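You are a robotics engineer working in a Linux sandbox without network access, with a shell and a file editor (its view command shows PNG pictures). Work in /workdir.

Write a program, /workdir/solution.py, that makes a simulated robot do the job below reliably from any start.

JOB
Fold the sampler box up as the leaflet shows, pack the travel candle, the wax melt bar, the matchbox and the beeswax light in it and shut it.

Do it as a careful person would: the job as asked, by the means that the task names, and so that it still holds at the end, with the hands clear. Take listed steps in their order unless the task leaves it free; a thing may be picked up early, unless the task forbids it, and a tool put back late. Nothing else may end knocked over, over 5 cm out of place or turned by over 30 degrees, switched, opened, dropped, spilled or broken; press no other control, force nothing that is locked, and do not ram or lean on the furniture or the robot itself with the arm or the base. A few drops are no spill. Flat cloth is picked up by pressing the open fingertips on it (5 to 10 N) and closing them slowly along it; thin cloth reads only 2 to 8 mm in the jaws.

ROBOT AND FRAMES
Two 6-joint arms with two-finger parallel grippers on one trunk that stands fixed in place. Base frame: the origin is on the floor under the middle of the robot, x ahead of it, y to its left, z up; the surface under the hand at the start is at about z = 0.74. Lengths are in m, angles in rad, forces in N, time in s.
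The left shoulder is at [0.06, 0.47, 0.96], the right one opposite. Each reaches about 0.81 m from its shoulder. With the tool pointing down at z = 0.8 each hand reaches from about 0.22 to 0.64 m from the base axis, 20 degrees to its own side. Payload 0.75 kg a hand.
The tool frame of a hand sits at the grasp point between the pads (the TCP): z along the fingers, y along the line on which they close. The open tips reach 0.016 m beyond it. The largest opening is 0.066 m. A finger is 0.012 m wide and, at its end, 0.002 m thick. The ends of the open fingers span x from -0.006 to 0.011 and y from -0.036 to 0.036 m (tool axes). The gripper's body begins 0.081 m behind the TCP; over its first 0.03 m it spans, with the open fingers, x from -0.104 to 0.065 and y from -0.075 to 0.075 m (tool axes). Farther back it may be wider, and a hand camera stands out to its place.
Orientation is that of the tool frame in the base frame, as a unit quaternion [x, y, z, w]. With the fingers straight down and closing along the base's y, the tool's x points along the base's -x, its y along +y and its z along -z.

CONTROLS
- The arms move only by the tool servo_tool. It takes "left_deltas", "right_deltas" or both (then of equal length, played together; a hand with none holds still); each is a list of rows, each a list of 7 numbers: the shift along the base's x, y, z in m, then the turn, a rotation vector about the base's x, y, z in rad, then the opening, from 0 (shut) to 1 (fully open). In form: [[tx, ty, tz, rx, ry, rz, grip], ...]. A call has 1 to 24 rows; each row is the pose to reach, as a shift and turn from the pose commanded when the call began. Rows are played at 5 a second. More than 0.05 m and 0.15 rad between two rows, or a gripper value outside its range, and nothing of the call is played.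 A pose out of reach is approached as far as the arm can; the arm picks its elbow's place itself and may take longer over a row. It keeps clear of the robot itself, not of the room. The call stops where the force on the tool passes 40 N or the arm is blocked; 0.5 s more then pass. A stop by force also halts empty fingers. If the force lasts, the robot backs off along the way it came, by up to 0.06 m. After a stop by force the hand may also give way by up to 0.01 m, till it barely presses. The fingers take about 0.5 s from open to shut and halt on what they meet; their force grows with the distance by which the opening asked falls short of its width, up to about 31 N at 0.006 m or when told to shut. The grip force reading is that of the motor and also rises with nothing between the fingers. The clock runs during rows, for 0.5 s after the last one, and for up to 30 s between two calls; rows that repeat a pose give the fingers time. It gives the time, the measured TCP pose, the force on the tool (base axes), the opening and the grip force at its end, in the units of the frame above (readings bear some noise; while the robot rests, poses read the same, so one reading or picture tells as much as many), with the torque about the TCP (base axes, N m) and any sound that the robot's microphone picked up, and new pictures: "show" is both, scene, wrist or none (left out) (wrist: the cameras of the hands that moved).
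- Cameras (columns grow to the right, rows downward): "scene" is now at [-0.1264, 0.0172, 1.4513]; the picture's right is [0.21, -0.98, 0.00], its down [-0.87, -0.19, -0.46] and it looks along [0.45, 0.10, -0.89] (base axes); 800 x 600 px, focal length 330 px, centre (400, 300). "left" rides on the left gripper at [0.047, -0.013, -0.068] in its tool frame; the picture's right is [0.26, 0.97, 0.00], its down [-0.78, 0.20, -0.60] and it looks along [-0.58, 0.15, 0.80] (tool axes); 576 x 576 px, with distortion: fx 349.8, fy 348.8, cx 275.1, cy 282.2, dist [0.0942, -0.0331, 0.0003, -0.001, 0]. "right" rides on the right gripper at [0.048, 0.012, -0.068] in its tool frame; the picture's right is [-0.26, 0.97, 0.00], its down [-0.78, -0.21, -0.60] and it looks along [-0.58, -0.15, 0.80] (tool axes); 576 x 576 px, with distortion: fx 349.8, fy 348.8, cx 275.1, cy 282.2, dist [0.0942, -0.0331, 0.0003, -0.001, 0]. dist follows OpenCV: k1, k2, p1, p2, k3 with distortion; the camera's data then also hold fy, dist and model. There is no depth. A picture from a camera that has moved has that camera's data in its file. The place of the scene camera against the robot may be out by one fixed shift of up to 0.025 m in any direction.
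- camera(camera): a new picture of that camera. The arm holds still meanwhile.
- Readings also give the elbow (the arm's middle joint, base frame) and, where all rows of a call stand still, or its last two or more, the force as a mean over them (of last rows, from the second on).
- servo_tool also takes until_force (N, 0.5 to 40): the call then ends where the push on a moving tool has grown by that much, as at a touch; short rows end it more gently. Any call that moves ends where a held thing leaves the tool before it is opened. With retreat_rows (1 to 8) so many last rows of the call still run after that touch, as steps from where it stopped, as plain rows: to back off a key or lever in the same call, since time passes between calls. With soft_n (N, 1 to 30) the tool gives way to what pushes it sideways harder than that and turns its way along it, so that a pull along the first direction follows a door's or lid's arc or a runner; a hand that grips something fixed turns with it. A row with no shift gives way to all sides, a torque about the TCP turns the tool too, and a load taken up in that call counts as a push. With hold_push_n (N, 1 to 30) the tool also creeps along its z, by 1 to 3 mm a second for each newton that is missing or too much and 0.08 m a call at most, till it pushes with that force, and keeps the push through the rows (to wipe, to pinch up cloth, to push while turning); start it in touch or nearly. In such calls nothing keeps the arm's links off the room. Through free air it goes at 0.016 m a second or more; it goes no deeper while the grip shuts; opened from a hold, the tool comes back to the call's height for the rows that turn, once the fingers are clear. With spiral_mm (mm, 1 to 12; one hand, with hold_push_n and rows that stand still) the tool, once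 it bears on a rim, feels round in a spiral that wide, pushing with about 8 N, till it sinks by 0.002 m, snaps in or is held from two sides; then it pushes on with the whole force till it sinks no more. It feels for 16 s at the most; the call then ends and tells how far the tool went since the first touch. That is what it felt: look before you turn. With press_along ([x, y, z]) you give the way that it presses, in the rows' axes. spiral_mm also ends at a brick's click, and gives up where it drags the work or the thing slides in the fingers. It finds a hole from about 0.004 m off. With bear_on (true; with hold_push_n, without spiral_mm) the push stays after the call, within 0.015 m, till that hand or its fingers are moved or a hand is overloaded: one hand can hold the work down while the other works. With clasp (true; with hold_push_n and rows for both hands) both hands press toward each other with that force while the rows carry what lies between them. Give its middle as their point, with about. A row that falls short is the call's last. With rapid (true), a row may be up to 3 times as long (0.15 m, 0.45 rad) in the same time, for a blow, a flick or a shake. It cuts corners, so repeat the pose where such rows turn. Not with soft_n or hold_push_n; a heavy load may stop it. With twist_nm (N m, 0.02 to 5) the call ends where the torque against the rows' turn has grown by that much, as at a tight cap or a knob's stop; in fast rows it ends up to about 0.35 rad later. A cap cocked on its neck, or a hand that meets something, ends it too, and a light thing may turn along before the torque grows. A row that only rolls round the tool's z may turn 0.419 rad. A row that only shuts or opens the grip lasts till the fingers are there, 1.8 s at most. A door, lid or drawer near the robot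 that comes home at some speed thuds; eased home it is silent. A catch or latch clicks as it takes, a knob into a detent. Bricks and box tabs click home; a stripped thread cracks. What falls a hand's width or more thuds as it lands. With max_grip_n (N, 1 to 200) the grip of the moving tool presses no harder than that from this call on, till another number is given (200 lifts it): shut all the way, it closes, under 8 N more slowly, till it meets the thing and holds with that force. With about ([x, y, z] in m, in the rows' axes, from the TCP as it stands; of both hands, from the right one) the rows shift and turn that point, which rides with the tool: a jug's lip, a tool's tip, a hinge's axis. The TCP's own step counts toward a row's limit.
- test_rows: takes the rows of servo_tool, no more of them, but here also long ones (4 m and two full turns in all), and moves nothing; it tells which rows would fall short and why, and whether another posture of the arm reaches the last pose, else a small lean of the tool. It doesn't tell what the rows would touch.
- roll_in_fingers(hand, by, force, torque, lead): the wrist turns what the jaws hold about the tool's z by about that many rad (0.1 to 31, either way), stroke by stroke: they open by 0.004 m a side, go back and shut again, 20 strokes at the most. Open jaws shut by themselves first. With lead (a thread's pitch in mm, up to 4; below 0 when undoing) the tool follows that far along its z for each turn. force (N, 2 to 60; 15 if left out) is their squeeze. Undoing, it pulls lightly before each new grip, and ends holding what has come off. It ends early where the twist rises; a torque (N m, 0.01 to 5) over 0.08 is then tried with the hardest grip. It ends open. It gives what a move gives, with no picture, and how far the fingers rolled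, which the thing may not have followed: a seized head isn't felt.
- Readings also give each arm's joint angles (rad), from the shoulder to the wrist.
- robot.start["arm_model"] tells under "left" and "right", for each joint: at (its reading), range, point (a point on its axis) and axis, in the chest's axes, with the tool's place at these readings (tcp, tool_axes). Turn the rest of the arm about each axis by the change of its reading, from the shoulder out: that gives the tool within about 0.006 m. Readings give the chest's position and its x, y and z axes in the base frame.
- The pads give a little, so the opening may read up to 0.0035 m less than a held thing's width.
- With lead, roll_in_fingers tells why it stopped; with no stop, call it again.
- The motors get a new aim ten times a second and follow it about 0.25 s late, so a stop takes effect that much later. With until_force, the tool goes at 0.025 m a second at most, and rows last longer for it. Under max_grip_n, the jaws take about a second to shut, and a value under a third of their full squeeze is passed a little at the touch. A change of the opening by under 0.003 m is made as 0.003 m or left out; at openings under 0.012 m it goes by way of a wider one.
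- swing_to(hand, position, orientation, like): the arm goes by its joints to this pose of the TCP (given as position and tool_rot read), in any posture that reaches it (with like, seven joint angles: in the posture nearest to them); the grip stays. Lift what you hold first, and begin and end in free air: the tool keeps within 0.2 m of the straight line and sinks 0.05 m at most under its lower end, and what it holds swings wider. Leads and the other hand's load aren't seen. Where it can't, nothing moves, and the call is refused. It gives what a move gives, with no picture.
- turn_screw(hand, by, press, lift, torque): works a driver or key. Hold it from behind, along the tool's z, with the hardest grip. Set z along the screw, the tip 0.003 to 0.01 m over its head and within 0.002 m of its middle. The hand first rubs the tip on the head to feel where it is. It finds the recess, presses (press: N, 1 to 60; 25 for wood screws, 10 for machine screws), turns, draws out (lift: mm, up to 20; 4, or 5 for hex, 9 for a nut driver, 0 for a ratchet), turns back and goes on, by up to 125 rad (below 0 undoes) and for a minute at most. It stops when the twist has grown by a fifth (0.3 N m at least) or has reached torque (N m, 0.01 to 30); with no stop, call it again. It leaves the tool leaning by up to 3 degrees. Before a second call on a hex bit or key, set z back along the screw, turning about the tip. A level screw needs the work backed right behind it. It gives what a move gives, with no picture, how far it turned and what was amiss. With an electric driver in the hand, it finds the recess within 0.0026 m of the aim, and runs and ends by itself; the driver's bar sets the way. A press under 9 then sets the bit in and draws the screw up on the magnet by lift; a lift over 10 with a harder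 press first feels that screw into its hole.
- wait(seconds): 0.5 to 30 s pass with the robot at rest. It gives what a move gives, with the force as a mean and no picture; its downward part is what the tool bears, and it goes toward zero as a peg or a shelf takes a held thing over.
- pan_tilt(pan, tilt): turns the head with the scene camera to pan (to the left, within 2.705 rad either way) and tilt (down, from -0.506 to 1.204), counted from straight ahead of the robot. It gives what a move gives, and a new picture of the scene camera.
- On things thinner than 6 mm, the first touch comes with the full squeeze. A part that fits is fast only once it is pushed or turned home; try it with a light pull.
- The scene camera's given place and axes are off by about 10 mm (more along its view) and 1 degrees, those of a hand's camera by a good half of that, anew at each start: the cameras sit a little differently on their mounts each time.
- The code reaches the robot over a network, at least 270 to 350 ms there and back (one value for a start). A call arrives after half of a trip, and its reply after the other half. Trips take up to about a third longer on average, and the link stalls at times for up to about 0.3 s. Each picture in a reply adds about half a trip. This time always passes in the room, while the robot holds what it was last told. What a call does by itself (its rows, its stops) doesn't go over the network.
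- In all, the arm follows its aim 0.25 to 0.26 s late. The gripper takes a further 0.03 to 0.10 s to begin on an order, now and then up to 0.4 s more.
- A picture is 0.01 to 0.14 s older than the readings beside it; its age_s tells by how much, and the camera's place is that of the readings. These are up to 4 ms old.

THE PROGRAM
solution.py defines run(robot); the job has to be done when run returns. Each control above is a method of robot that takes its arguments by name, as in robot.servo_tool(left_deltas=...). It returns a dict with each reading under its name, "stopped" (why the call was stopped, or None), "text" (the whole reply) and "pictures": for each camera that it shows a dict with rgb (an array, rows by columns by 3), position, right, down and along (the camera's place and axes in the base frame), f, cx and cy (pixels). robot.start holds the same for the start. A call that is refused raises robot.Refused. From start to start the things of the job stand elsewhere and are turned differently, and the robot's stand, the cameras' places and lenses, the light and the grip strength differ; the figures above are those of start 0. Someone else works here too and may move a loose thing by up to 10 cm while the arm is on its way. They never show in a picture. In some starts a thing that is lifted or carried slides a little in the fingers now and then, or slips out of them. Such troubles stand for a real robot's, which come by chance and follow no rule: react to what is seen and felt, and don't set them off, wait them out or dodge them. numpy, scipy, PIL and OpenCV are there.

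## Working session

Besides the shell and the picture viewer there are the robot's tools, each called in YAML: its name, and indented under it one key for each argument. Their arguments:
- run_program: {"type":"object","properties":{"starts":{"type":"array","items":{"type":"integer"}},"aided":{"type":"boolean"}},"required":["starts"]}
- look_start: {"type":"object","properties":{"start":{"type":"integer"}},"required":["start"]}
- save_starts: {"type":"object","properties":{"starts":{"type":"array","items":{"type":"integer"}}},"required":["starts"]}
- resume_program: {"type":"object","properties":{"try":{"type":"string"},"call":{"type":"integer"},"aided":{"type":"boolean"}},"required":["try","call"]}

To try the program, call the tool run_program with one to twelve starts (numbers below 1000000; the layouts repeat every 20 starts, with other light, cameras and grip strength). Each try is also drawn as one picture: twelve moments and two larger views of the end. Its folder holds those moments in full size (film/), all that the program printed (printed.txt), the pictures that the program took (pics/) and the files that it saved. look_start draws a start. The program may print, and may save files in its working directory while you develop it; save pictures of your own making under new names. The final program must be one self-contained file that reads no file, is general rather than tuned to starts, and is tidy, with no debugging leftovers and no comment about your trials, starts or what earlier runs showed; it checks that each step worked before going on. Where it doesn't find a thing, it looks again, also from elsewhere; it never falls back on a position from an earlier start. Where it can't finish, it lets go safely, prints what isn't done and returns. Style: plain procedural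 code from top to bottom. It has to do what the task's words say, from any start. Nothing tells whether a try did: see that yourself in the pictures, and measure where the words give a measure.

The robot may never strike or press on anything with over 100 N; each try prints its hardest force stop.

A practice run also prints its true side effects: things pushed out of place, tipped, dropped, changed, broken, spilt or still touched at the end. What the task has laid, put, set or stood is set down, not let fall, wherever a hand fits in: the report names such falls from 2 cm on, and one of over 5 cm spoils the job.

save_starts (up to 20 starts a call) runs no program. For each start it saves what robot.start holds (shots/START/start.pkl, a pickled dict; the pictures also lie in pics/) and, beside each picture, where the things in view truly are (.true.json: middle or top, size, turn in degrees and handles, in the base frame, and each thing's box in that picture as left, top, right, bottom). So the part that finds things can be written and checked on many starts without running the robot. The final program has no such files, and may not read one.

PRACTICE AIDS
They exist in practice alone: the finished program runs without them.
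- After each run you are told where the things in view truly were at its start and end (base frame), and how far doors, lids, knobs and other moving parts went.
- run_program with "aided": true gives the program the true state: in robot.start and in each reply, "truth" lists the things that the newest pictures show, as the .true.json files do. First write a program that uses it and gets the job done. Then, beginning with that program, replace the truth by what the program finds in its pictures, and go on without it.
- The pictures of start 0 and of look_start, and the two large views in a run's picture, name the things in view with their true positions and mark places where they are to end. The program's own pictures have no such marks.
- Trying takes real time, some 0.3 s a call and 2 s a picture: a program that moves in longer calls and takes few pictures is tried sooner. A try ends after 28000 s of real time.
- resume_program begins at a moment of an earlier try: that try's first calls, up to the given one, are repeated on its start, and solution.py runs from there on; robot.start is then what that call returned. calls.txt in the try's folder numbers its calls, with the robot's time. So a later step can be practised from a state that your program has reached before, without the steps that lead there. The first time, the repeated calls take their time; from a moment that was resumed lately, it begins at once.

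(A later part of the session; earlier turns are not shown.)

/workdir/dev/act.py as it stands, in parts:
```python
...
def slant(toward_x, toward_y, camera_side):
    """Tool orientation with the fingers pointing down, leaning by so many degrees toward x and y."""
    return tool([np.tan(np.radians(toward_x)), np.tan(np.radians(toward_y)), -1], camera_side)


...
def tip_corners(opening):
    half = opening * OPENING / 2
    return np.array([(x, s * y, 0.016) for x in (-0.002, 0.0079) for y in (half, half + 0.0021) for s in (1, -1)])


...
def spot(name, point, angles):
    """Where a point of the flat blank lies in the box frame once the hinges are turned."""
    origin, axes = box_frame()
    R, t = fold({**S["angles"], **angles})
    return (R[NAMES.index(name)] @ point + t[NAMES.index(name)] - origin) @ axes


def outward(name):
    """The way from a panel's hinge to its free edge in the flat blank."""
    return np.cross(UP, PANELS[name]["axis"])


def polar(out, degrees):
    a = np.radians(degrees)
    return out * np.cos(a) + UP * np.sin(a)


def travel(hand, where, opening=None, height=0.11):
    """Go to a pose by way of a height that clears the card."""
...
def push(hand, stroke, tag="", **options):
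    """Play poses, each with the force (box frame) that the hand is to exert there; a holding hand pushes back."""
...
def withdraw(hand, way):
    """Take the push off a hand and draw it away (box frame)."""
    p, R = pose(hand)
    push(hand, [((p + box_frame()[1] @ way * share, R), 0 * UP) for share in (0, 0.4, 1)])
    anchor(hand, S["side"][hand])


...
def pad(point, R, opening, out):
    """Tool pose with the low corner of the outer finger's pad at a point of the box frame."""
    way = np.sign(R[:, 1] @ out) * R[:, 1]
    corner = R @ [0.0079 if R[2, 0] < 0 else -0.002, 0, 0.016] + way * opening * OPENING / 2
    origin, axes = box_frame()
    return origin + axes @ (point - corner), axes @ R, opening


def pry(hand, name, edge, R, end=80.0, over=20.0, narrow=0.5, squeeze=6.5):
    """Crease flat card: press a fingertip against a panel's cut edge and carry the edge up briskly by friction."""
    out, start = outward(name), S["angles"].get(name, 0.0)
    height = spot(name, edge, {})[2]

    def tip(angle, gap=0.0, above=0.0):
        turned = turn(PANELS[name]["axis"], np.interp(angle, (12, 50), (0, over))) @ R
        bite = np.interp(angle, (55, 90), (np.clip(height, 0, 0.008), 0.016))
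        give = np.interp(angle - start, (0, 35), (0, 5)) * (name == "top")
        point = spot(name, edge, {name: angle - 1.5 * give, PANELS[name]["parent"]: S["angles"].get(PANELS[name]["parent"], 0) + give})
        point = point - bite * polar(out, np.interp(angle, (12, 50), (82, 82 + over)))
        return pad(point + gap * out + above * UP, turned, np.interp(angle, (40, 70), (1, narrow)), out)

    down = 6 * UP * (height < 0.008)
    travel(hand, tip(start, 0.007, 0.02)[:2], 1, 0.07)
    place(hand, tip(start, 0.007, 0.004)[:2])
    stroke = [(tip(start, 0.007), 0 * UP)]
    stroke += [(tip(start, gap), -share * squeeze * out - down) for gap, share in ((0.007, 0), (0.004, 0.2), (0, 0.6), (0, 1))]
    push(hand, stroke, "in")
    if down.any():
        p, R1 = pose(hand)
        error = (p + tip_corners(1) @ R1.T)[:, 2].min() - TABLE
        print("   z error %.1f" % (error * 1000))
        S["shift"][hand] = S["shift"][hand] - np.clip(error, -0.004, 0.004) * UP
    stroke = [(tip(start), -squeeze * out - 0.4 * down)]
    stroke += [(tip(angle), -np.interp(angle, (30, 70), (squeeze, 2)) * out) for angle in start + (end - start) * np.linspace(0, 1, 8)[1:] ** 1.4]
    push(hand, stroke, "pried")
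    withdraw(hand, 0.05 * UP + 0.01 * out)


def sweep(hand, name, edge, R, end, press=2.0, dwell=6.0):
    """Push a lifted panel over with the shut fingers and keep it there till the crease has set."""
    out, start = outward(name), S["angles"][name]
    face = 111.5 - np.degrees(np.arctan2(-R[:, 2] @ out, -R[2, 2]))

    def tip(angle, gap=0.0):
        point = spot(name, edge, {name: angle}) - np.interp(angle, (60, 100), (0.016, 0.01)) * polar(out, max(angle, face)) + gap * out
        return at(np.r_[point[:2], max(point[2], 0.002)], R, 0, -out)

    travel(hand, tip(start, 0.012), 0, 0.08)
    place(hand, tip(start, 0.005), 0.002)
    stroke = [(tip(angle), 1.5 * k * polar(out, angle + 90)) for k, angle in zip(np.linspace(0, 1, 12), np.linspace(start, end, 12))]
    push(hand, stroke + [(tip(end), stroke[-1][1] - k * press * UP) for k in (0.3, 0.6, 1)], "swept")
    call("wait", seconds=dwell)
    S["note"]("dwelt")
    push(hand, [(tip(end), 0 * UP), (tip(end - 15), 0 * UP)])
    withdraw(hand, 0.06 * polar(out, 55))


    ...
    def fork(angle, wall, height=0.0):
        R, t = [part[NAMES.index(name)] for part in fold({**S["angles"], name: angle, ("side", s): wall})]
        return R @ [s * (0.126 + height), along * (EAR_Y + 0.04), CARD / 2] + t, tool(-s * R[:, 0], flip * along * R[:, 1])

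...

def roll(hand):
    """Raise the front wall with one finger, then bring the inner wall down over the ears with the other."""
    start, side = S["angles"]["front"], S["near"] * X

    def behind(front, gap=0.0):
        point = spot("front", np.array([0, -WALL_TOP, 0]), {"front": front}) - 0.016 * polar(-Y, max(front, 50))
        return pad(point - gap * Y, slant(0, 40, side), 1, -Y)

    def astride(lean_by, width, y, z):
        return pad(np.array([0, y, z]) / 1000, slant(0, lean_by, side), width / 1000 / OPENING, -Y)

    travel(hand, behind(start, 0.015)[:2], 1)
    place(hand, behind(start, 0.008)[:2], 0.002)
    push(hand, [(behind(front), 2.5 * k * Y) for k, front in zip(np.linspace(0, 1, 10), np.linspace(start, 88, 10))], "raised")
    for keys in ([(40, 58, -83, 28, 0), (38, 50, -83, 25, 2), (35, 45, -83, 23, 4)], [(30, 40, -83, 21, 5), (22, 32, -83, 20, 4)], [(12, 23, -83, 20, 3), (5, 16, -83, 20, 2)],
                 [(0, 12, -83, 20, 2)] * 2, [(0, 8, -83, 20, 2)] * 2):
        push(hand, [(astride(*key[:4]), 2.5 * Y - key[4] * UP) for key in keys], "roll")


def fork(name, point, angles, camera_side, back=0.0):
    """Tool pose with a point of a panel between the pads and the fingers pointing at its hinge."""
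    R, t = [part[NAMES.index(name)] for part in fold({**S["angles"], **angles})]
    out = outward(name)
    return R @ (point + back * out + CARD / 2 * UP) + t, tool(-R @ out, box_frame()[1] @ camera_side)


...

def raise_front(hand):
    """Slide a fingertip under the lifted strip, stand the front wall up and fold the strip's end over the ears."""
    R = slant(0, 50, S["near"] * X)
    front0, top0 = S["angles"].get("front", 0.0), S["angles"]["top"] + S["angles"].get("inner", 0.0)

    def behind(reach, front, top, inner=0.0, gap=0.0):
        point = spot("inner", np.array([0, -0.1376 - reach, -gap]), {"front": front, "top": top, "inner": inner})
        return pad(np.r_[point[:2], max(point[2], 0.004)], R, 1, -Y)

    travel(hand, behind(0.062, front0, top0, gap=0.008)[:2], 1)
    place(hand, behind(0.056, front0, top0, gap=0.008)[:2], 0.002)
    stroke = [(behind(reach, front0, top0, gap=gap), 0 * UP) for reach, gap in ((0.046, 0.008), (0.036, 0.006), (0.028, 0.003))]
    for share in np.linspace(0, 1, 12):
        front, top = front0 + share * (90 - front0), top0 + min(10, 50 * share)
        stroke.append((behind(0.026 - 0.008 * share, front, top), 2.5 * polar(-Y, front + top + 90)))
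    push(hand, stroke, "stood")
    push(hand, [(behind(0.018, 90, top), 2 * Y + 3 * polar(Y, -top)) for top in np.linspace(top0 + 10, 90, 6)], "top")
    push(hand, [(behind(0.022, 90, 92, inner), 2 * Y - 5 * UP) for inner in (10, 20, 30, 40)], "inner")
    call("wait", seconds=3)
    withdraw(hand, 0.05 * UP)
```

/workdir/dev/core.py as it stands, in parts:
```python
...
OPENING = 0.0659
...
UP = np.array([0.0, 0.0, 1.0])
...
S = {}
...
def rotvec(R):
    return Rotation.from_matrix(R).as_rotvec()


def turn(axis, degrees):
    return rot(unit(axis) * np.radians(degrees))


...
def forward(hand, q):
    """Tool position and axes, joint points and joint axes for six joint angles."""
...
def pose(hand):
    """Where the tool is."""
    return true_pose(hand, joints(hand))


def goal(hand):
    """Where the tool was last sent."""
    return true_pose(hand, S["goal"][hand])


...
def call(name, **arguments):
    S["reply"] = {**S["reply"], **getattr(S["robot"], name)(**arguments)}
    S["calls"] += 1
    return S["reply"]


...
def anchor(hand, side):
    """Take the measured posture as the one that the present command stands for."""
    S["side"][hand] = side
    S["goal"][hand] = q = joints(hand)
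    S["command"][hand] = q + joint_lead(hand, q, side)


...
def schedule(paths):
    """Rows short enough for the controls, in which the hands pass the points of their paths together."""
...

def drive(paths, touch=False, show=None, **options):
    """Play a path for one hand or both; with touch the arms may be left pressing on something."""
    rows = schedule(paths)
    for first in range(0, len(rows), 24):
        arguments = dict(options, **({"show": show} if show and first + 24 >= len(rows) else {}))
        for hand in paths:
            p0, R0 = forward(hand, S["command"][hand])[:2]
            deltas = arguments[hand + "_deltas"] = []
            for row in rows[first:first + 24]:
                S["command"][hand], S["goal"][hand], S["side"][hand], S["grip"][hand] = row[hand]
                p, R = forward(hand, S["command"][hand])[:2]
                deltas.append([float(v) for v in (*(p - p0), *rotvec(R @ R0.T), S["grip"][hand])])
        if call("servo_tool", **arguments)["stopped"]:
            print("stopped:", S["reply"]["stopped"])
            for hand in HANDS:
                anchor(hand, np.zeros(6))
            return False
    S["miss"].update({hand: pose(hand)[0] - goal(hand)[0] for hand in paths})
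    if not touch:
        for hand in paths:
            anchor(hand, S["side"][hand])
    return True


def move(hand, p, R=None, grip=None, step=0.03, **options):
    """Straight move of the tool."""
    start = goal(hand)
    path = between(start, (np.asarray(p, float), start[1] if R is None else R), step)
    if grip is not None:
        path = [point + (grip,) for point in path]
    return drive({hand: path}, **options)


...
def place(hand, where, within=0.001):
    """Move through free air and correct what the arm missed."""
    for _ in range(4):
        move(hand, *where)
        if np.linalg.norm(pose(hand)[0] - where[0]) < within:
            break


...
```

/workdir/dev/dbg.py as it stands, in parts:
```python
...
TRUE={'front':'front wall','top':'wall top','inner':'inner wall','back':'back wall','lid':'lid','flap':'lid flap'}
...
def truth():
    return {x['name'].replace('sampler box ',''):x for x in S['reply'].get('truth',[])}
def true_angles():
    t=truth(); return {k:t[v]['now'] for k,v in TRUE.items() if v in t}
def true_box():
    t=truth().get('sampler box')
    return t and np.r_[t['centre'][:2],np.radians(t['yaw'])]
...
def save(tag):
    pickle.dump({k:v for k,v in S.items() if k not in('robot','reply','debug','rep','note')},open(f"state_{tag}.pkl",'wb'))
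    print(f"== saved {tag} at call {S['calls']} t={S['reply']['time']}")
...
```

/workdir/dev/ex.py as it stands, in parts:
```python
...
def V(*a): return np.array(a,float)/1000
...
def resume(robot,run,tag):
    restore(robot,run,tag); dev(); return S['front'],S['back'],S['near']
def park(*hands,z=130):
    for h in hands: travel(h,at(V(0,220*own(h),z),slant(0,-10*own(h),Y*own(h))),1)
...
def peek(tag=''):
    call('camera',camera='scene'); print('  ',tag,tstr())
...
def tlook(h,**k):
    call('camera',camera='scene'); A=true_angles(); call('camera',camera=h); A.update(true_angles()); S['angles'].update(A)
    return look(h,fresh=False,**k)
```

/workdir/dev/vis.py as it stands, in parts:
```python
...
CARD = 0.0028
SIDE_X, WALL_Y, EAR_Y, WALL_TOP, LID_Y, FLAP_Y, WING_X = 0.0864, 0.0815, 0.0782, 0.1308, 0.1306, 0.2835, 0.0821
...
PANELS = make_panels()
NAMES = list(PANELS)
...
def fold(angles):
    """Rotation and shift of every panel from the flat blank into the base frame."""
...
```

```bash
cd /workdir; python3 - <<'EOF'
import cv2,glob,numpy as np
ims=[]
for i in range(20):
    f=sorted(glob.glob(f'shots/{i}/pics/*scene.png'))[0]
    im=cv2.imread(f)[40:400,80:720]; im=cv2.resize(im,(400,225),interpolation=cv2.INTER_AREA); cv2.putText(im,str(i),(4,18),0,0.6,(0,255,255),2); ims.append(im)
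cv2.imwrite('pics/m.png',np.vstack([np.hstack(ims[r:r+4]) for r in range(0,20,4)]))
EOF
ls shots/0 shots/0/pics; ls runs/*/views/*.pkl | wc -l
```

```text
shots/0:
pics
start.pkl

shots/0/pics:
000_left.json
000_left.png
000_left.true.json
000_right.json
000_right.png
000_right.true.json
000_scene.json
000_scene.png
000_scene.true.json
194
```

View /workdir/pics/m.png

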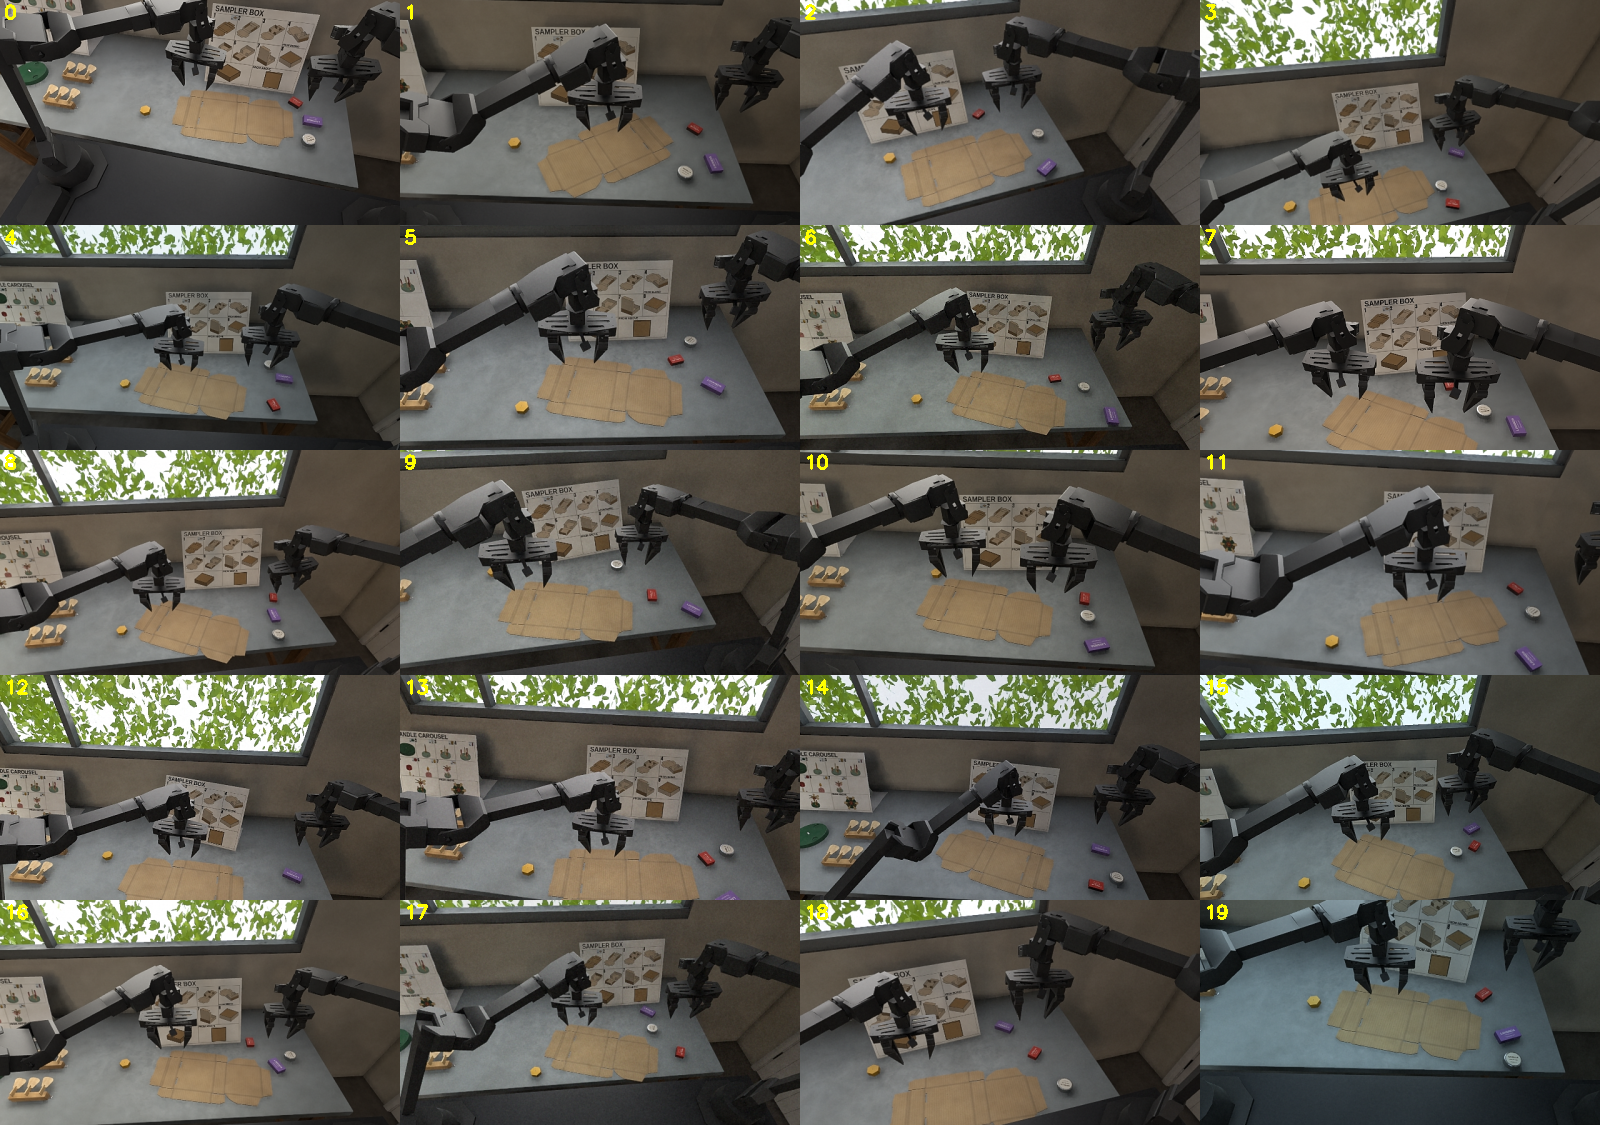

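```bash
cd /workdir; python3 - <<'EOF'
s=open('dev/dbg.py').read()
s=s.replace("""    t=truth(); return {k:t[v]['now'] for k,v in TRUE.items() if v in t}
""","""    t=truth(); A={k:t[v]['now'] for k,v in TRUE.items() if v in t}
    if 'top' not in A and 'inner' in A and 'front' in A and 'sampler box' in t:
        keep=S['box']; S['box']=true_box(); c=np.array(t['inner wall']['centre']); ts=np.arange(-5,160,1.0); k=NAMES.index('inner')
        e=[np.linalg.norm((lambda R,T:R[k]@[0,-0.1617,CARD/2]+T[k])(*fold({**A,'top':a}))-c) for a in ts]; S['box']=keep; A['top']=ts[np.argmin(e)]
    return A
""")
open('dev/dbg.py','w').write(s)
s=open('dev/act.py').read()
s+='''

def lift_front(hand, squeeze=5.5, end=60, rows=9):
    """Crease the front wall: press a fingertip against the inner wall's cut edge and carry the whole strip up."""
    R, edge = slant(0, 8, S["near"] * X), np.array([0, -0.1858, 0])
    start = {name: S["angles"].get(name, 0.0) for name in ("front", "top", "inner")}
    height = spot("inner", edge, {})[2]

    def tip(rise, gap=0.0, above=0.0):
        bent = {"front": start["front"] + rise, "top": start["top"] + min(0.7 * rise, 16), "inner": start["inner"] + min(0.6 * rise, 10)}
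        slope = sum(bent.values())
        bite = np.interp(rise, (30, 60), (np.clip(height, 0, 0.008), 0.016))
        point = spot("inner", edge, bent) - bite * polar(-Y, max(82, slope))
        return pad(point - gap * Y + above * UP, R, 1, -Y)

    down = 6 * UP * (height < 0.008)
    travel(hand, tip(0, 0.007, 0.02)[:2], 1, 0.11)
    place(hand, tip(0, 0.007, 0.004)[:2])
    stroke = [(tip(0, 0.007), 0 * UP)]
    stroke += [(tip(0, gap), share * squeeze * Y - down) for gap, share in ((0.007, 0), (0.004, 0.2), (0, 0.6), (0, 1))]
    push(hand, stroke, "in")
    if down.any():
        p, R1 = pose(hand)
        error = (p + tip_corners(1) @ R1.T)[:, 2].min() - TABLE
        print("   z error %.1f" % (error * 1000))
        S["shift"][hand] = S["shift"][hand] - np.clip(error, -0.004, 0.004) * UP
    stroke = [(tip(0), squeeze * Y - 0.4 * down)]
    stroke += [(tip(rise), np.interp(rise, (18, 50), (squeeze, 2)) * Y) for rise in (end - start["front"]) * np.linspace(0, 1, rows + 1)[1:] ** 1.5]
    push(hand, stroke, "pried")
    withdraw(hand, 0.04 * UP - 0.02 * Y)
'''
open('dev/act.py','w').write(s)
EOF
cat > solution.py <<'EOF'
import sys; sys.path.insert(0,'/workdir/dev')
from ex import *
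@guarded
def run(robot):
    f,b,n=resume(robot,'064','c'); S['quiet']=('down','dwelt','in'); A=lambda:[round(S['angles'][k]) for k in('front','top','inner')]
    for k in range(3):
        lift_front(f); park(f,z=150); tlook(f); print(A())
        if spot('inner',V(0,-185.8,0),{})[2]>0.018: break
    raise_front(f); park(f); tlook(f); save('a'); print(A())
    if S['angles']['front']>40: roll(f); peek(); save('b')
EOF
```

```text
(no output)
```

resume_program:
  try: "064_start2"
  call: 378
  aided: true

```text
start 2: the program ran to its end; ended at 981 s after 50 calls; force stops 0; side effects: sampler is still touched; sampler front is still touched; sampler roll is still touched; sampler inner is still touched; picture: runs/065_start2/film.png
truly, at the start (base frame, m): sampler box middle [0.409, 0.002, 0.741], turned -174.0 degrees; travel candle middle [0.472, -0.392, 0.75], turned -117.0 degrees; sampler box inside top [0.409, 0.0, 0.743], turned -174.0 degrees; wax melt bar middle [0.298, -0.356, 0.749], turned -61.0 degrees; matchbox middle [0.671, -0.171, 0.748], turned 128.0 degrees; beeswax light middle [0.515, 0.232, 0.749], turned 166.0 degrees; sampler box right side middle [0.299, -0.009, 0.741], turned to 0.0 degrees (shut 90.0, open 0.0); sampler box front wall middle [0.398, 0.108, 0.741], turned to -0.0 degrees (shut 90.0, open 0.0); sampler box right front ear middle [0.288, 0.098, 0.741], turned to -0.0 degrees (shut 90.0, open 0.0); sampler box right lid wing middle [0.33, -0.218, 0.741], turned to 0.0 degrees (shut 90.0, open 0.0); sampler box wall top middle [0.396, 0.135, 0.741], turned to -0.0 degrees (shut 90.0, open 0.0); sampler box lid middle [0.43, -0.204, 0.741], turned to 0.0 degrees (shut 90.0, open 0.0); sampler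 box inner wall middle [0.393, 0.163, 0.741], turned to 0.0 degrees (shut 90.0, open 0.0); sampler box right back ear middle [0.31, -0.114, 0.741], turned to 0.0 degrees (shut 90.0, open 0.0); sampler box back wall middle [0.42, -0.104, 0.741], turned to -0.0 degrees (shut 90.0, open 0.0); sampler box lid flap middle [0.44, -0.3, 0.741], turned to 0.0 degrees (shut 90.0, open 0.0)
truly, at the end (base frame, m): sampler box middle [0.412, -0.025, 0.741], turned 179.0 degrees; travel candle middle [0.472, -0.392, 0.75], turned -117.0 degrees; sampler box inside top [0.412, -0.027, 0.743], turned 179.0 degrees; wax melt bar middle [0.361, -0.439, 0.749], turned -84.0 degrees; matchbox middle [0.671, -0.171, 0.748], turned 128.0 degrees; beeswax light middle [0.419, 0.42, 0.749], turned 166.0 degrees; sampler box inner wall middle [0.413, 0.045, 0.788], turned to 116.3 degrees (shut 90.0, open 0.0); sampler box front wall middle [0.413, 0.062, 0.766], turned to 77.4 degrees (shut 90.0, open 0.0); sampler box wall top middle [0.414, 0.067, 0.793], turned to 6.6 degrees (shut 90.0, open 0.0); sampler box right front ear middle [0.357, 0.051, 0.765], turned to 95.3 degrees (shut 90.0, open 0.0); sampler box back wall middle [0.411, -0.132, 0.742], turned to 0.3 degrees (shut 90.0, open 0.0); sampler box left front ear middle [0.47, 0.05, 0.765], turned to 95.1 degrees (shut 90.0, open 0.0); sampler box left back ear middle [0.47, -0.107, 0.765], turned to 85.2 degrees (shut 90.0, open 0.0); sampler box right back ear middle [0.353, -0.107, 0.765], turned to 80.4 degrees (shut 90.0, open 0.0); sampler box left side middle [0.498, -0.026, 0.766], turned to 91.9 degrees (shut 90.0, open 0.0); sampler box right side middle [0.327, -0.024, 0.766], turned to 92.0 degrees (shut 90.0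, open 0.0)
truly, parts that move: sampler box right side turns from 90 (shut) to 0 (open) degrees: 0 at the start, 0 to 94.1 on the way, 92 at the end; sampler box front wall turns from 90 (shut) to 0 (open) degrees: -0 at the start, -1.3 to 90.6 on the way, 77.4 at the end; sampler box right front ear turns from 90 (shut) to 0 (open) degrees: -0 at the start, -39.6 to 138 on the way, 95.3 at the end; sampler box right lid wing turns from 90 (shut) to 0 (open) degrees: 0 at the start, 0 to 0.2 on the way, 0.1 at the end; sampler box wall top turns from 90 (shut) to 0 (open) degrees: -0 at the start, -0.4 to 97.1 on the way, 6.6 at the end; sampler box lid turns from 90 (shut) to 0 (open) degrees: 0 at the start, -0.3 to 0.8 on the way, -0.3 at the end; sampler box inner wall turns from 90 (shut) to 0 (open) degrees: 0 at the start, -1.6 to 116.4 on the way, 116.3 at the end; sampler box right back ear turns from 90 (shut) to 0 (open) degrees: 0 at the start, -39.6 to 139.8 on the way, 80.4 at the end
   z error -0.8
#385 pried l tip=(12.6 -73.4 89.6) miss=(2.4 -1.4 0.6) F=(7 -7 1) w=65.6  TRUE top=2 inner=-2 box=(415 -24 0) 179
#389 look l 0.82 rot=(0.1 -0.1 -0.0) d=(0.5 1.1 -0.2)  TRUE  box=(415 -25 0) 179
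[0, 2, -2]
   z error -0.2
#396 pried l tip=(8.7 -72.1 89.1) miss=(-1.3 -0.7 0.0) F=(6 -6 0) w=65.6  TRUE top=4 box=(414 -25 0) 179
#400 look l 0.82 rot=(-0.0 -0.0 -0.0) d=(0.2 0.6 -0.1)  TRUE  box=(414 -25 0) 179
[0, 4, -2]
   z error 0.6
#404 pried l tip=(5.7 -75.4 87.0) miss=(-4.5 -5.2 -2.1) F=(7 -10 0) w=66.0  TRUE front=63 top=17 inner=8 side+=85 fear+=86 box=(414 -26 0) 179
#408 look l 0.75 rot=(0.2 0.3 0.1) d=(0.8 -3.6 -0.1)  TRUE front=29 fear+=80 top=8 box=(414 -26 0) 179
[29, 8, 1]
#411 stood l tip=(8.3 -49.2 100.8) miss=(-1.0 -0.4 0.3) F=(5 -7 3) w=65.6  TRUE front=90 top=12 inner=3 fear+=90 fear-=90 box=(414 -26 0) 179
#412 top l tip=(11.0 -29.7 82.8) miss=(0.3 4.4 10.7) F=(6 -3 8) w=64.6  TRUE top=71 inner=11 side+=87 fear+=92 box=(414 -26 0) 179
#413 inner l tip=(10.8 -28.1 71.6) miss=(-1.5 8.9 19.6) F=(5 -4 19) w=63.9  TRUE top=97 side+=91 fear+=94 box=(414 -26 0) 179
#418 look l 0.82 rot=(0.1 -0.2 -0.1) d=(0.4 4.1 2.3)  TRUE front=52 top=55 inner=6 fear+=88 fear-=88 box=(414 -27 0) 179
== saved a at call 418 t=958.2
[52, 55, 6]
#422 raised l tip=(6.9 -57.4 56.6) miss=(-2.1 -4.9 -2.1) F=(5 -8 2) w=66.0  TRUE front=85 fear+=89 box=(414 -27 0) 179
#423 roll l tip=(6.2 -67.7 35.8) miss=(-5.5 -5.3 5.5) F=(6 -12 10) w=52.4  TRUE front=62 top=92 inner=20 box=(414 -27 0) 179
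#424 roll l tip=(5.9 -67.5 30.0) miss=(-5.8 -2.6 8.9) F=(5 -10 12) w=44.5  TRUE front=70 top=31 inner=92 box=(414 -27 0) 179
#425 roll l tip=(5.5 -70.1 24.3) miss=(-6.4 -2.2 4.9) F=(2 -8 4) w=40.1  TRUE front=74 top=8 inner=113 fear+=91 fear-=92 box=(414 -27 0) 179
#426 roll l tip=(6.3 -70.0 23.3) miss=(-6.1 -0.5 4.9) F=(3 -7 1) w=39.8  TRUE front=77 top=7 inner=116 fear+=95 fear-=95 box=(413 -26 0) 179
#427 roll l tip=(7.0 -70.7 23.1) miss=(-5.3 0.8 4.7) F=(-11 12 -3) w=39.8  TRUE  box=(413 -26 0) 179
    TRUE  box=(413 -25 0) 179
== saved b at call 428 t=980.4
== saved z at call 428 t=980.4
```

```bash
cd /workdir; python3 - <<'EOF'
s=open('dev/act.py').read()
s=s[:s.index("def raise_front(")]
a=s.index("def pry("); b=s.index("def sweep(")
s=s[:a]+'''def pry(hand, name, edge, R, end, over=20.0, narrow=0.5, squeeze=6.5):
    """Crease flat card: press a fingertip against a panel's cut edge and carry the edge up briskly by friction.

    End gives the angles that the hinges are to reach."""
    out, start = outward(name), {hinge: S["angles"].get(hinge, 0.0) for hinge in end}
    height = spot(name, edge, {})[2]

    def tip(share, gap=0.0, above=0.0):
        angles = {hinge: start[hinge] + share * (end[hinge] - start[hinge]) for hinge in end}
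        slope = sum(angles.values())
        turned = np.interp(slope, (12, 50), (0, over))
        bite = np.interp(slope, (55, 90), (np.clip(height, 0, 0.008), 0.016))
        point = spot(name, edge, angles) - bite * polar(out, 82 + turned) + gap * out + above * UP
        where = pad(point, turn(PANELS[name]["axis"], turned) @ R, np.interp(slope, (40, 70), (1, narrow)), out)
        return where, -np.interp(slope, (32, 70), (squeeze, 2)) * out

    down = 6 * UP * (height < 0.008)
    travel(hand, tip(0, 0.007, 0.02)[0][:2], 1, 0.11)
    place(hand, tip(0, 0.007, 0.004)[0][:2])
    stroke = [(tip(0, 0.007)[0], 0 * UP)]
    stroke += [(tip(0, gap)[0], -share * squeeze * out - down) for gap, share in ((0.007, 0), (0.004, 0.2), (0, 0.6), (0, 1))]
    push(hand, stroke, "in")
    if down.any():
        p, R1 = pose(hand)
        error = (p + tip_corners(1) @ R1.T)[:, 2].min() - TABLE
        print("   z error %.1f" % (error * 1000))
        S["shift"][hand] = S["shift"][hand] - np.clip(error, -0.004, 0.004) * UP
    rows = 2 + int(np.linalg.norm(spot(name, edge, end) - spot(name, edge, {})) / 0.012)
    stroke = [(tip(0)[0], -squeeze * out - 0.4 * down)] + [tip(share) for share in np.linspace(0, 1, rows + 1)[1:] ** 1.4]
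    push(hand, stroke, "pried")
    withdraw(hand, 0.05 * UP + 0.015 * out)


'''+s[b:]
a=s.index("def roll("); b=s.index("def fork(name")
s=s[:a]+'''def raise_front(hand):
    """Push the lifted strip upright with the shut fingers and fold its end over the ears."""
    front, top = S["angles"]["front"], S["angles"].get("top", 0.0) + S["angles"].get("inner", 0.0)

    def behind(reach, front, top, inner=0.0, gap=0.002):
        point = spot("inner", np.array([0, -0.1376 - reach, -gap]), {"front": front, "top": top, "inner": inner})
        return pad(point, slant(0, np.interp(front + top, (90, 170), (50, 15)), S["near"] * X), 0, -Y)

    travel(hand, behind(0.055, front, top, gap=0.025)[:2], 0)
    place(hand, behind(0.04, front, top, gap=0.018)[:2], 0.002)
    stroke = [(behind(0.028, front, top, gap=0.012), 0 * UP)]
    for share in np.linspace(0, 1, 8):
        angles = front + share * (90 - front), top + min(8, 40 * share)
        stroke.append((behind(0.026 - 0.01 * share, *angles), 2.5 * polar(-Y, sum(angles) + 90)))
    push(hand, stroke, "stood")
    push(hand, [(behind(np.interp(angle, (30, 90), (0.016, 0.022)), 90, angle), 2 * Y + 3 * polar(Y, -angle)) for angle in np.linspace(top + 8, 90, 6)], "top")
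    push(hand, [(behind(0.026, 90, 95, inner), 2.5 * Y - 5 * UP) for inner in (5, 15, 25, 35, 45)], "inner")
    call("wait", seconds=3)
    withdraw(hand, 0.06 * UP)


def roll(hand):
    """Hold the front wall up with one finger and bring the inner wall down against the ears with the other."""
    start = S["angles"]["front"]

    def astride(lean_by, width, point):
        return pad(point, slant(0, lean_by, S["near"] * X), width / OPENING, -Y)

    def behind(front, gap=0.0):
        return astride(50, OPENING, spot("front", np.array([0, 0.015 - WALL_TOP, -gap]), {"front": front}))

    travel(hand, behind(start, 0.015)[:2], 1)
    place(hand, behind(start, 0.008)[:2], 0.002)
    push(hand, [(behind(front), 4 * k * Y) for k, front in zip(np.linspace(0, 1, 7), np.linspace(start, 90, 7))], "raised")
    for keys in ([(44, 55, 31, 0), (36, 47, 27, 1), (26, 41, 26, 3)], [(17, 36, 26, 4), (9, 29, 26, 4)], [(3, 21, 25, 3), (0, 15, 23, 2)],
                 [(0, 11, 21, 2)] * 2, [(0, 7, 20, 2)] * 2):
        push(hand, [(astride(lean_by, width / 1000, np.array([0, -0.083, z / 1000])), 5 * Y - down * UP) for lean_by, width, z, down in keys], "roll")


'''+s[b:]
open('dev/act.py','w').write(s)
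EOF
cat > solution.py <<'EOF'
import sys; sys.path.insert(0,'/workdir/dev')
from ex import *
@guarded
def run(robot):
    f,b,n=resume(robot,'064','c'); S['quiet']=('down','dwelt','in'); A=lambda:[round(S['angles'][k]) for k in('front','top','inner')]
    edge=V(0,-185.8,0)
    for k in range(4):
        if spot('inner',edge,{})[2]<0.003: pry(f,'inner',edge,slant(0,8,X*n),dict(front=5,top=22,inner=13),12,1)
        else: pry(f,'inner',edge,slant(0,8,X*n),dict(front=60,top=16,inner=10),0,1,5.5)
        park(f,z=150); tlook(f); print(A())
        if S['angles']['front']>15: break
    raise_front(f); park(f); tlook(f); save('a'); print(A())
    if S['angles']['front']>40: roll(f); peek(); save('b')
EOF
```

```text
(no output)
```

resume_program:
  try: "064_start2"
  call: 378
  aided: true

```text
start 2: the program ran to its end; ended at 957 s after 39 calls; force stops 0; side effects: sampler is still touched; sampler front is still touched; sampler inner is still touched; picture: runs/066_start2/film.png
truly, at the start (base frame, m): sampler box middle [0.409, 0.002, 0.741], turned -174.0 degrees; travel candle middle [0.472, -0.392, 0.75], turned -117.0 degrees; sampler box inside top [0.409, 0.0, 0.743], turned -174.0 degrees; wax melt bar middle [0.298, -0.356, 0.749], turned -61.0 degrees; matchbox middle [0.671, -0.171, 0.748], turned 128.0 degrees; beeswax light middle [0.515, 0.232, 0.749], turned 166.0 degrees; sampler box right side middle [0.299, -0.009, 0.741], turned to 0.0 degrees (shut 90.0, open 0.0); sampler box front wall middle [0.398, 0.108, 0.741], turned to -0.0 degrees (shut 90.0, open 0.0); sampler box right front ear middle [0.288, 0.098, 0.741], turned to -0.0 degrees (shut 90.0, open 0.0); sampler box right lid wing middle [0.33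, -0.218, 0.741], turned to 0.0 degrees (shut 90.0, open 0.0); sampler box wall top middle [0.396, 0.135, 0.741], turned to -0.0 degrees (shut 90.0, open 0.0); sampler box lid middle [0.43, -0.204, 0.741], turned to 0.0 degrees (shut 90.0, open 0.0); sampler box inner wall middle [0.393, 0.163, 0.741], turned to 0.0 degrees (shut 90.0, open 0.0); sampler box right back ear middle [0.31, -0.114, 0.741], turned to 0.0 degrees (shut 90.0, open 0.0); sampler box back wall middle [0.42, -0.104, 0.741], turned to -0.0 degrees (shut 90.0, open 0.0); sampler box lid flap middle [0.44, -0.3, 0.741], turned to 0.0 degrees (shut 90.0, open 0.0)
truly, at the end (base frame, m): sampler box middle [0.415, -0.027, 0.741], turned 179.0 degrees; travel candle middle [0.472, -0.392, 0.75], turned -117.0 degrees; sampler box inside top [0.415, -0.029, 0.743], turned 179.0 degrees; wax melt bar middle [0.361, -0.439, 0.749], turned -84.0 degrees; matchbox middle [0.671, -0.171, 0.748], turned 128.0 degrees; beeswax light middle [0.419, 0.42, 0.749], turned 166.0 degrees; sampler box wall top middle [0.417, 0.051, 0.79], turned to 97.1 degrees (shut 90.0, open 0.0); sampler box inner wall middle [0.416, 0.039, 0.767], turned to 60.2 degrees (shut 90.0, open 0.0); sampler box front wall middle [0.417, 0.055, 0.766], turned to 89.9 degrees (shut 90.0, open 0.0); sampler box back wall middle [0.413, -0.133, 0.741], turned to 0.1 degrees (shut 90.0, open 0.0); sampler box left back ear middle [0.472, -0.109, 0.765], turned to 85.4 degrees (shut 90.0, open 0.0); sampler box right back ear middle [0.354, -0.108, 0.766], turned to 80.4 degrees (shut 90.0, open 0.0); sampler box left side middle [0.501, -0.029, 0.766], turned to 91.5 degrees (shut 90.0, open 0.0); sampler box right side middle [0.329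, -0.025, 0.766], turned to 90.5 degrees (shut 90.0, open 0.0); sampler box lid middle [0.41, -0.234, 0.742], turned to -0.1 degrees (shut 90.0, open 0.0); sampler box left lid wing middle [0.511, -0.24, 0.742], turned to 0.2 degrees (shut 90.0, open 0.0)
truly, parts that move: sampler box right side turns from 90 (shut) to 0 (open) degrees: 0 at the start, 0 to 90.6 on the way, 90.5 at the end; sampler box front wall turns from 90 (shut) to 0 (open) degrees: -0 at the start, -0 to 90.7 on the way, 89.9 at the end; sampler box right front ear turns from 90 (shut) to 0 (open) degrees: -0 at the start, -0 to 95.8 on the way, 89.7 at the end; sampler box right lid wing turns from 90 (shut) to 0 (open) degrees: 0 at the start, 0 to 0 on the way, 0 at the end; sampler box wall top turns from 90 (shut) to 0 (open) degrees: -0 at the start, -0.3 to 98.7 on the way, 97.1 at the end; sampler box lid turns from 90 (shut) to 0 (open) degrees: 0 at the start, -0.2 to 0 on the way, -0.1 at the end; sampler box inner wall turns from 90 (shut) to 0 (open) degrees: 0 at the start, 0 to 60.2 on the way, 60.2 at the end; sampler box right back ear turns from 90 (shut) to 0 (open) degrees: 0 at the start, 0 to 80.7 on the way, 80.4 at the end
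   z error -0.9
#385 pried l tip=(11.7 -137.7 39.3) miss=(-5.1 -15.2 -2.0) F=(6 -15 5) w=66.0  TRUE front=5 top=23 inner=15 box=(415 -25 0) 179
#389 look l 0.85 rot=(0.1 -0.1 0.0) d=(0.6 0.3 -0.2)  TRUE top=7 box=(415 -25 0) 179
[0, 7, 0]
   z error -0.2
#394 pried l tip=(7.7 -75.5 89.9) miss=(-2.3 -4.6 -0.1) F=(7 -9 2) w=66.0  TRUE front=60 top=20 inner=10 side+=86 fear+=85 box=(414 -26 0) 179
#398 look l 0.77 rot=(-0.0 0.3 0.0) d=(1.4 -2.9 -1.4)  TRUE front=27 inner=2 fear+=80 top=9 box=(414 -26 0) 179
[27, 9, 2]
#401 stood l tip=(9.8 -75.8 73.2) miss=(0.7 -3.6 -1.1) F=(6 -6 2) w=0.0  TRUE front=85 top=14 inner=5 fear+=89 fear-=90 box=(414 -26 0) 179
#402 top l tip=(10.8 -50.4 54.1) miss=(-0.2 -1.5 3.7) F=(8 -9 6) w=0.0  TRUE front=91 top=71 inner=13 fear+=96 fear-=94 box=(414 -26 0) 179
#403 inner l tip=(10.0 -47.2 34.6) miss=(-2.8 4.9 9.0) F=(-3 4 8) w=0.0  TRUE top=99 inner=25 side+=90 fear+=93 box=(414 -26 0) 179
#408 look l 0.81 rot=(0.1 -0.2 -0.1) d=(0.0 3.5 2.6)  TRUE front=52 top=56 inner=14 fear+=88 fear-=88 box=(414 -26 0) 179
== saved a at call 408 t=935.9
[52, 56, 14]
#411 raised l tip=(8.5 -57.8 64.6) miss=(-2.1 -5.3 -0.6) F=(5 -7 2) w=66.0  TRUE front=90 fear+=90 box=(414 -26 0) 179
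#412 roll l tip=(5.5 -61.4 39.2) miss=(-9.9 -8.1 4.5) F=(4 -12 6) w=42.2  TRUE top=82 inner=17 fear+=91 fear-=92 box=(414 -26 0) 179
stopped: stopped in row 4 (left hand): the held thing left the tool; the commanded pose is now the measured one
#413 roll l tip=(5.1 -67.5 31.7) miss=(-9.9 -8.1 4.5) F=(-3 3 6) w=27.5  TRUE top=98 inner=34 box=(414 -26 0) 179
#414 roll l tip=(3.9 -71.5 29.7) miss=(-14.9 -11.9 6.4) F=(5 -19 13) w=17.7  TRUE inner=58 box=(415 -27 0) 179
#415 roll l tip=(4.0 -71.8 29.6) miss=(-14.6 -10.1 8.4) F=(-10 0 5) w=17.3  TRUE  box=(415 -27 0) 179
#416 roll l tip=(4.1 -72.1 29.7) miss=(-14.3 -8.5 9.5) F=(-12 2 5) w=17.0  TRUE  box=(415 -27 0) 179
    TRUE  box=(415 -27 0) 179
== saved b at call 417 t=956.1
== saved z at call 417 t=956.1
```

```bash
cd /workdir; python3 - <<'EOF'
s=open('dev/act.py').read()
a=s.index("def roll("); b=s.index("def fork(name")
s=s[:a]+'''def roll(hand):
    """Hold the front wall up with one finger and bring the inner wall down against the ears with the other."""
    start = S["angles"]["front"]

    def behind(front, gap=0.0):
        return pad(spot("front", np.array([0, 0.015 - WALL_TOP, -gap]), {"front": front}), slant(0, 50, S["near"] * X), 1, -Y)

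    def astride(lean_by, y, z):
        angle = np.radians(lean_by)
        width = (y + 0.083) / np.cos(angle) if lean_by >= 0 else (y + 0.083) * np.cos(angle) + (z - 0.051) * np.sin(angle)
        return pad(np.array([0, y, z]), slant(0, lean_by, S["near"] * X), width / OPENING, Y)

    travel(hand, behind(start, 0.015)[:2], 1)
    place(hand, behind(start, 0.008)[:2], 0.002)
    push(hand, [(behind(front), 4 * k * Y) for k, front in zip(np.linspace(0, 1, 7), np.linspace(start, 90, 7))], "raised")
    for keys in ([(42, -40, 66), (33, -39, 53), (24, -39, 42)], [(14, -42, 32), (2, -47, 22), (-6, -54, 15)], [(-10, -61, 12), (-10, -67, 10)],
                 [(-10, -73, 9)] * 2, [(-10, -79, 8)] * 2):
        push(hand, [(astride(lean_by, y / 1000, z / 1000), 3 * Y - 2 * UP) for lean_by, y, z in keys], "roll")


'''+s[b:]
s=s.replace("behind(0.026, 90, 95, inner), 2.5 * Y - 5 * UP) for inner in (5, 15, 25, 35, 45)]","behind(0.024 + 0.00025 * inner, 90, 97, inner), 2.5 * Y - 5 * UP) for inner in (5, 15, 25, 35, 45)]")
open('dev/act.py','w').write(s)

s=open('dev/core.py').read()
a=s.index("def drive("); b=s.index("def move(")
s=s[:a]+'''def drive(paths, touch=False, show=None, **options):
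    """Play a path for one hand or both; with touch the arms may be left pressing on something."""
    rows = schedule(paths)
    for first in range(0, len(rows), 24):
        arguments = dict(options, **({"show": show} if show and first + 24 >= len(rows) else {}))
        for hand in paths:
            p0, R0 = forward(hand, S["command"][hand])[:2]
            deltas = arguments[hand + "_deltas"] = []
            for row in rows[first:first + 24]:
                S["command"][hand], S["goal"][hand], S["side"][hand], S["grip"][hand] = row[hand]
                p, R = forward(hand, S["command"][hand])[:2]
                deltas.append([float(v) for v in (*(p - p0), *rotvec(R @ R0.T), S["grip"][hand])])
        if call("servo_tool", **arguments)["stopped"]:
            print("stopped:", S["reply"]["stopped"])
            for hand in paths:
                anchor(hand, np.zeros(6))
                S["command"][hand] = S["goal"][hand]
            return False
    S["miss"].update({hand: pose(hand)[0] - goal(hand)[0] for hand in paths})
    if not touch:
        for hand in paths:
            anchor(hand, S["side"][hand])
    return True


'''+s[b:]
print(s[a:b])
EOF
cat > solution.py <<'EOF'
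import sys; sys.path.insert(0,'/workdir/dev')
from ex import *
@guarded
def run(robot):
    f,b,n=resume(robot,'066','a'); S['quiet']=('down','dwelt','in'); A=lambda:[round(S['angles'][k]) for k in('front','top','inner')]
    roll(f); peek(); save('b')
    p,R=pose(f); drive({f:[(p,R,0.3),(p,R,0.4),(p,R,0.6),(p+0.03*UP,R,0.6),(p+0.06*UP,R,0.6)]}); peek('released'); park(f); tlook(f); save('c')
EOF
```

```text
def drive(paths, touch=False, show=None, **options):
    """Play a path for one hand or both; with touch the arms may be left pressing on something."""
    rows = schedule(paths)
    for first in range(0, len(rows), 24):
        arguments = dict(options, **({"show": show} if show and first + 24 >= len(rows) else {}))
        for hand in paths:
            p0, R0 = forward(hand, S["command"][hand])[:2]
            deltas = arguments[hand + "_deltas"] = []
            for row in rows[first:first + 24]:
                S["command"][hand], S["goal"][hand], S["side"][hand], S["grip"][hand] = row[hand]
                p, R = forward(hand, S["command"][hand])[:2]
                deltas.append([float(v) for v in (*(p - p0), *rotvec(R @ R0.T), S["grip"][hand])])
        if call("servo_tool", **arguments)["stopped"]:
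            print("stopped:", S["reply"]["stopped"])
            for hand in paths:
                anchor(hand, np.zeros(6))
                S["command"][hand] = S["goal"][hand]
            return False
    S["miss"].update({hand: pose(hand)[0] - goal(hand)[0] for hand in paths})
    if not touch:
        for hand in paths:
       
```

resume_program:
  try: "066_start2"
  call: 408
  aided: true

```text
start 2: the program ran to its end; ended at 966 s after 16 calls; force stops 0; side effects: sampler left back ear is still touched; picture: runs/067_start2/film.png
truly, at the start (base frame, m): sampler box middle [0.409, 0.002, 0.741], turned -174.0 degrees; travel candle middle [0.472, -0.392, 0.75], turned -117.0 degrees; sampler box inside top [0.409, 0.0, 0.743], turned -174.0 degrees; wax melt bar middle [0.298, -0.356, 0.749], turned -61.0 degrees; matchbox middle [0.671, -0.171, 0.748], turned 128.0 degrees; beeswax light middle [0.515, 0.232, 0.749], turned 166.0 degrees; sampler box right side middle [0.299, -0.009, 0.741], turned to 0.0 degrees (shut 90.0, open 0.0); sampler box front wall middle [0.398, 0.108, 0.741], turned to -0.0 degrees (shut 90.0, open 0.0); sampler box right front ear middle [0.288, 0.098, 0.741], turned to -0.0 degrees (shut 90.0, open 0.0); sampler box right lid wing middle [0.33, -0.218, 0.741], turned to 0.0 degrees (shut 90.0, open 0.0); sampler box wall top middle [0.396, 0.135, 0.741], turned to -0.0 degrees (shut 90.0, open 0.0); sampler box lid middle [0.43, -0.204, 0.741], turned to 0.0 degrees (shut 90.0, open 0.0); sampler box inner wall middle [0.393, 0.163, 0.741], turned to 0.0 degrees (shut 90.0, open 0.0); sampler box right back ear middle [0.31, -0.114, 0.741], turned to 0.0 degrees (shut 90.0, open 0.0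); sampler box back wall middle [0.42, -0.104, 0.741], turned to -0.0 degrees (shut 90.0, open 0.0); sampler box lid flap middle [0.44, -0.3, 0.741], turned to 0.0 degrees (shut 90.0, open 0.0)
truly, at the end (base frame, m): sampler box middle [0.404, -0.011, 0.742], turned 180.0 degrees; travel candle middle [0.472, -0.392, 0.75], turned -117.0 degrees; sampler box inside top [0.404, -0.013, 0.744], turned 180.0 degrees; wax melt bar middle [0.361, -0.439, 0.749], turned -84.0 degrees; matchbox middle [0.671, -0.171, 0.748], turned 128.0 degrees; beeswax light middle [0.419, 0.42, 0.749], turned 166.0 degrees; sampler box inner wall middle [0.405, 0.076, 0.798], turned to 44.9 degrees (shut 90.0, open 0.0); sampler box wall top middle [0.405, 0.099, 0.785], turned to 57.6 degrees (shut 90.0, open 0.0); sampler box back wall middle [0.404, -0.117, 0.742], turned to 0.4 degrees (shut 90.0, open 0.0); sampler box front wall middle [0.405, 0.086, 0.762], turned to 52.1 degrees (shut 90.0, open 0.0); sampler box left back ear middle [0.464, -0.099, 0.765], turned to 70.4 degrees (shut 90.0, open 0.0); sampler box right back ear middle [0.345, -0.094, 0.766], turned to 80.3 degrees (shut 90.0, open 0.0); sampler box left front ear middle [0.461, 0.068, 0.766], turned to 89.0 degrees (shut 90.0, open 0.0); sampler box right front ear middle [0.348, 0.069, 0.767], turned to 87.7 degrees (shut 90.0, open 0.0); sampler box left side middle [0.49, -0.011, 0.767], turned to 92.0 degrees (shut 90.0, open 0.0); sampler box right side middle [0.318, -0.011, 0.767], turned to 90.4 degrees (shut 90.0, open 0.0)
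truly, parts that move: sampler box right side turns from 90 (shut) to 0 (open) degrees: 0 at the start, 0 to 90.6 on the way, 90.4 at the end; sampler box front wall turns from 90 (shut) to 0 (open) degrees: -0 at the start, -0 to 90.7 on the way, 52.1 at the end; sampler box right front ear turns from 90 (shut) to 0 (open) degrees: -0 at the start, -0 to 95.8 on the way, 87.7 at the end; sampler box right lid wing turns from 90 (shut) to 0 (open) degrees: 0 at the start, 0 to 0 on the way, 0 at the end; sampler box wall top turns from 90 (shut) to 0 (open) degrees: -0 at the start, -0.3 to 98.7 on the way, 57.6 at the end; sampler box lid turns from 90 (shut) to 0 (open) degrees: 0 at the start, -0.2 to 0 on the way, -0 at the end; sampler box inner wall turns from 90 (shut) to 0 (open) degrees: 0 at the start, 0 to 87 on the way, 44.9 at the end; sampler box right back ear turns from 90 (shut) to 0 (open) degrees: 0 at the start, 0 to 80.7 on the way, 80.3 at the end
#413 raised l tip=(5.4 -57.6 62.5) miss=(-5.1 -5.1 -2.8) F=(4 -8 3) w=66.0  TRUE front=90 fear+=90 box=(414 -26 0) 179
#414 roll l tip=(7.0 -59.3 32.5) miss=(-4.5 -5.2 0.8) F=(7 -11 6) w=46.6  TRUE top=88 inner=19 box=(414 -26 0) 179
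stopped: stopped in row 6 (left hand): the held thing left the tool; the commanded pose is now the measured one
#415 roll l tip=(6.0 -65.1 21.5) miss=(-4.5 -5.2 0.8) F=(-6 6 4) w=34.7  TRUE top=98 inner=44 box=(414 -26 0) 179
#416 roll l tip=(5.2 -69.0 18.6) miss=(-9.1 -0.9 8.7) F=(5 -9 5) w=26.2 ['left hand out of reach, approached as far as the arm can: row 2 (row 2: the arm would meet the other arm; short by 0.006 m and 0.035 rad)'] TRUE inner=56 box=(415 -27 0) 179
#417 roll l tip=(7.0 -70.5 17.1) miss=(-7.3 0.9 8.7) F=(-3 0 11) w=22.8  TRUE top=90 inner=70 box=(415 -27 0) 179
#418 roll l tip=(6.8 -71.8 17.2) miss=(-7.5 2.7 10.3) F=(-3 1 12) w=20.1  TRUE top=82 inner=82 box=(415 -27 0) 179
    TRUE top=78 inner=87 box=(415 -27 0) 179
== saved b at call 419 t=959.4
   released TRUE front=77 top=67 inner=53 box=(411 -22 0) 180
stopped: stopped in row 6 (left hand): the arm was blocked (hand on something outside); the commanded pose is now the measured one
#424 look l 0.32 rot=(0.0 -0.0 -0.4) d=(9.0 -9.7 -4.4)  TRUE front=52 top=58 inner=45 bear-=70 box=(404 -11 1) 180
== saved c at call 424 t=965.0
== saved z at call 424 t=965.0
```

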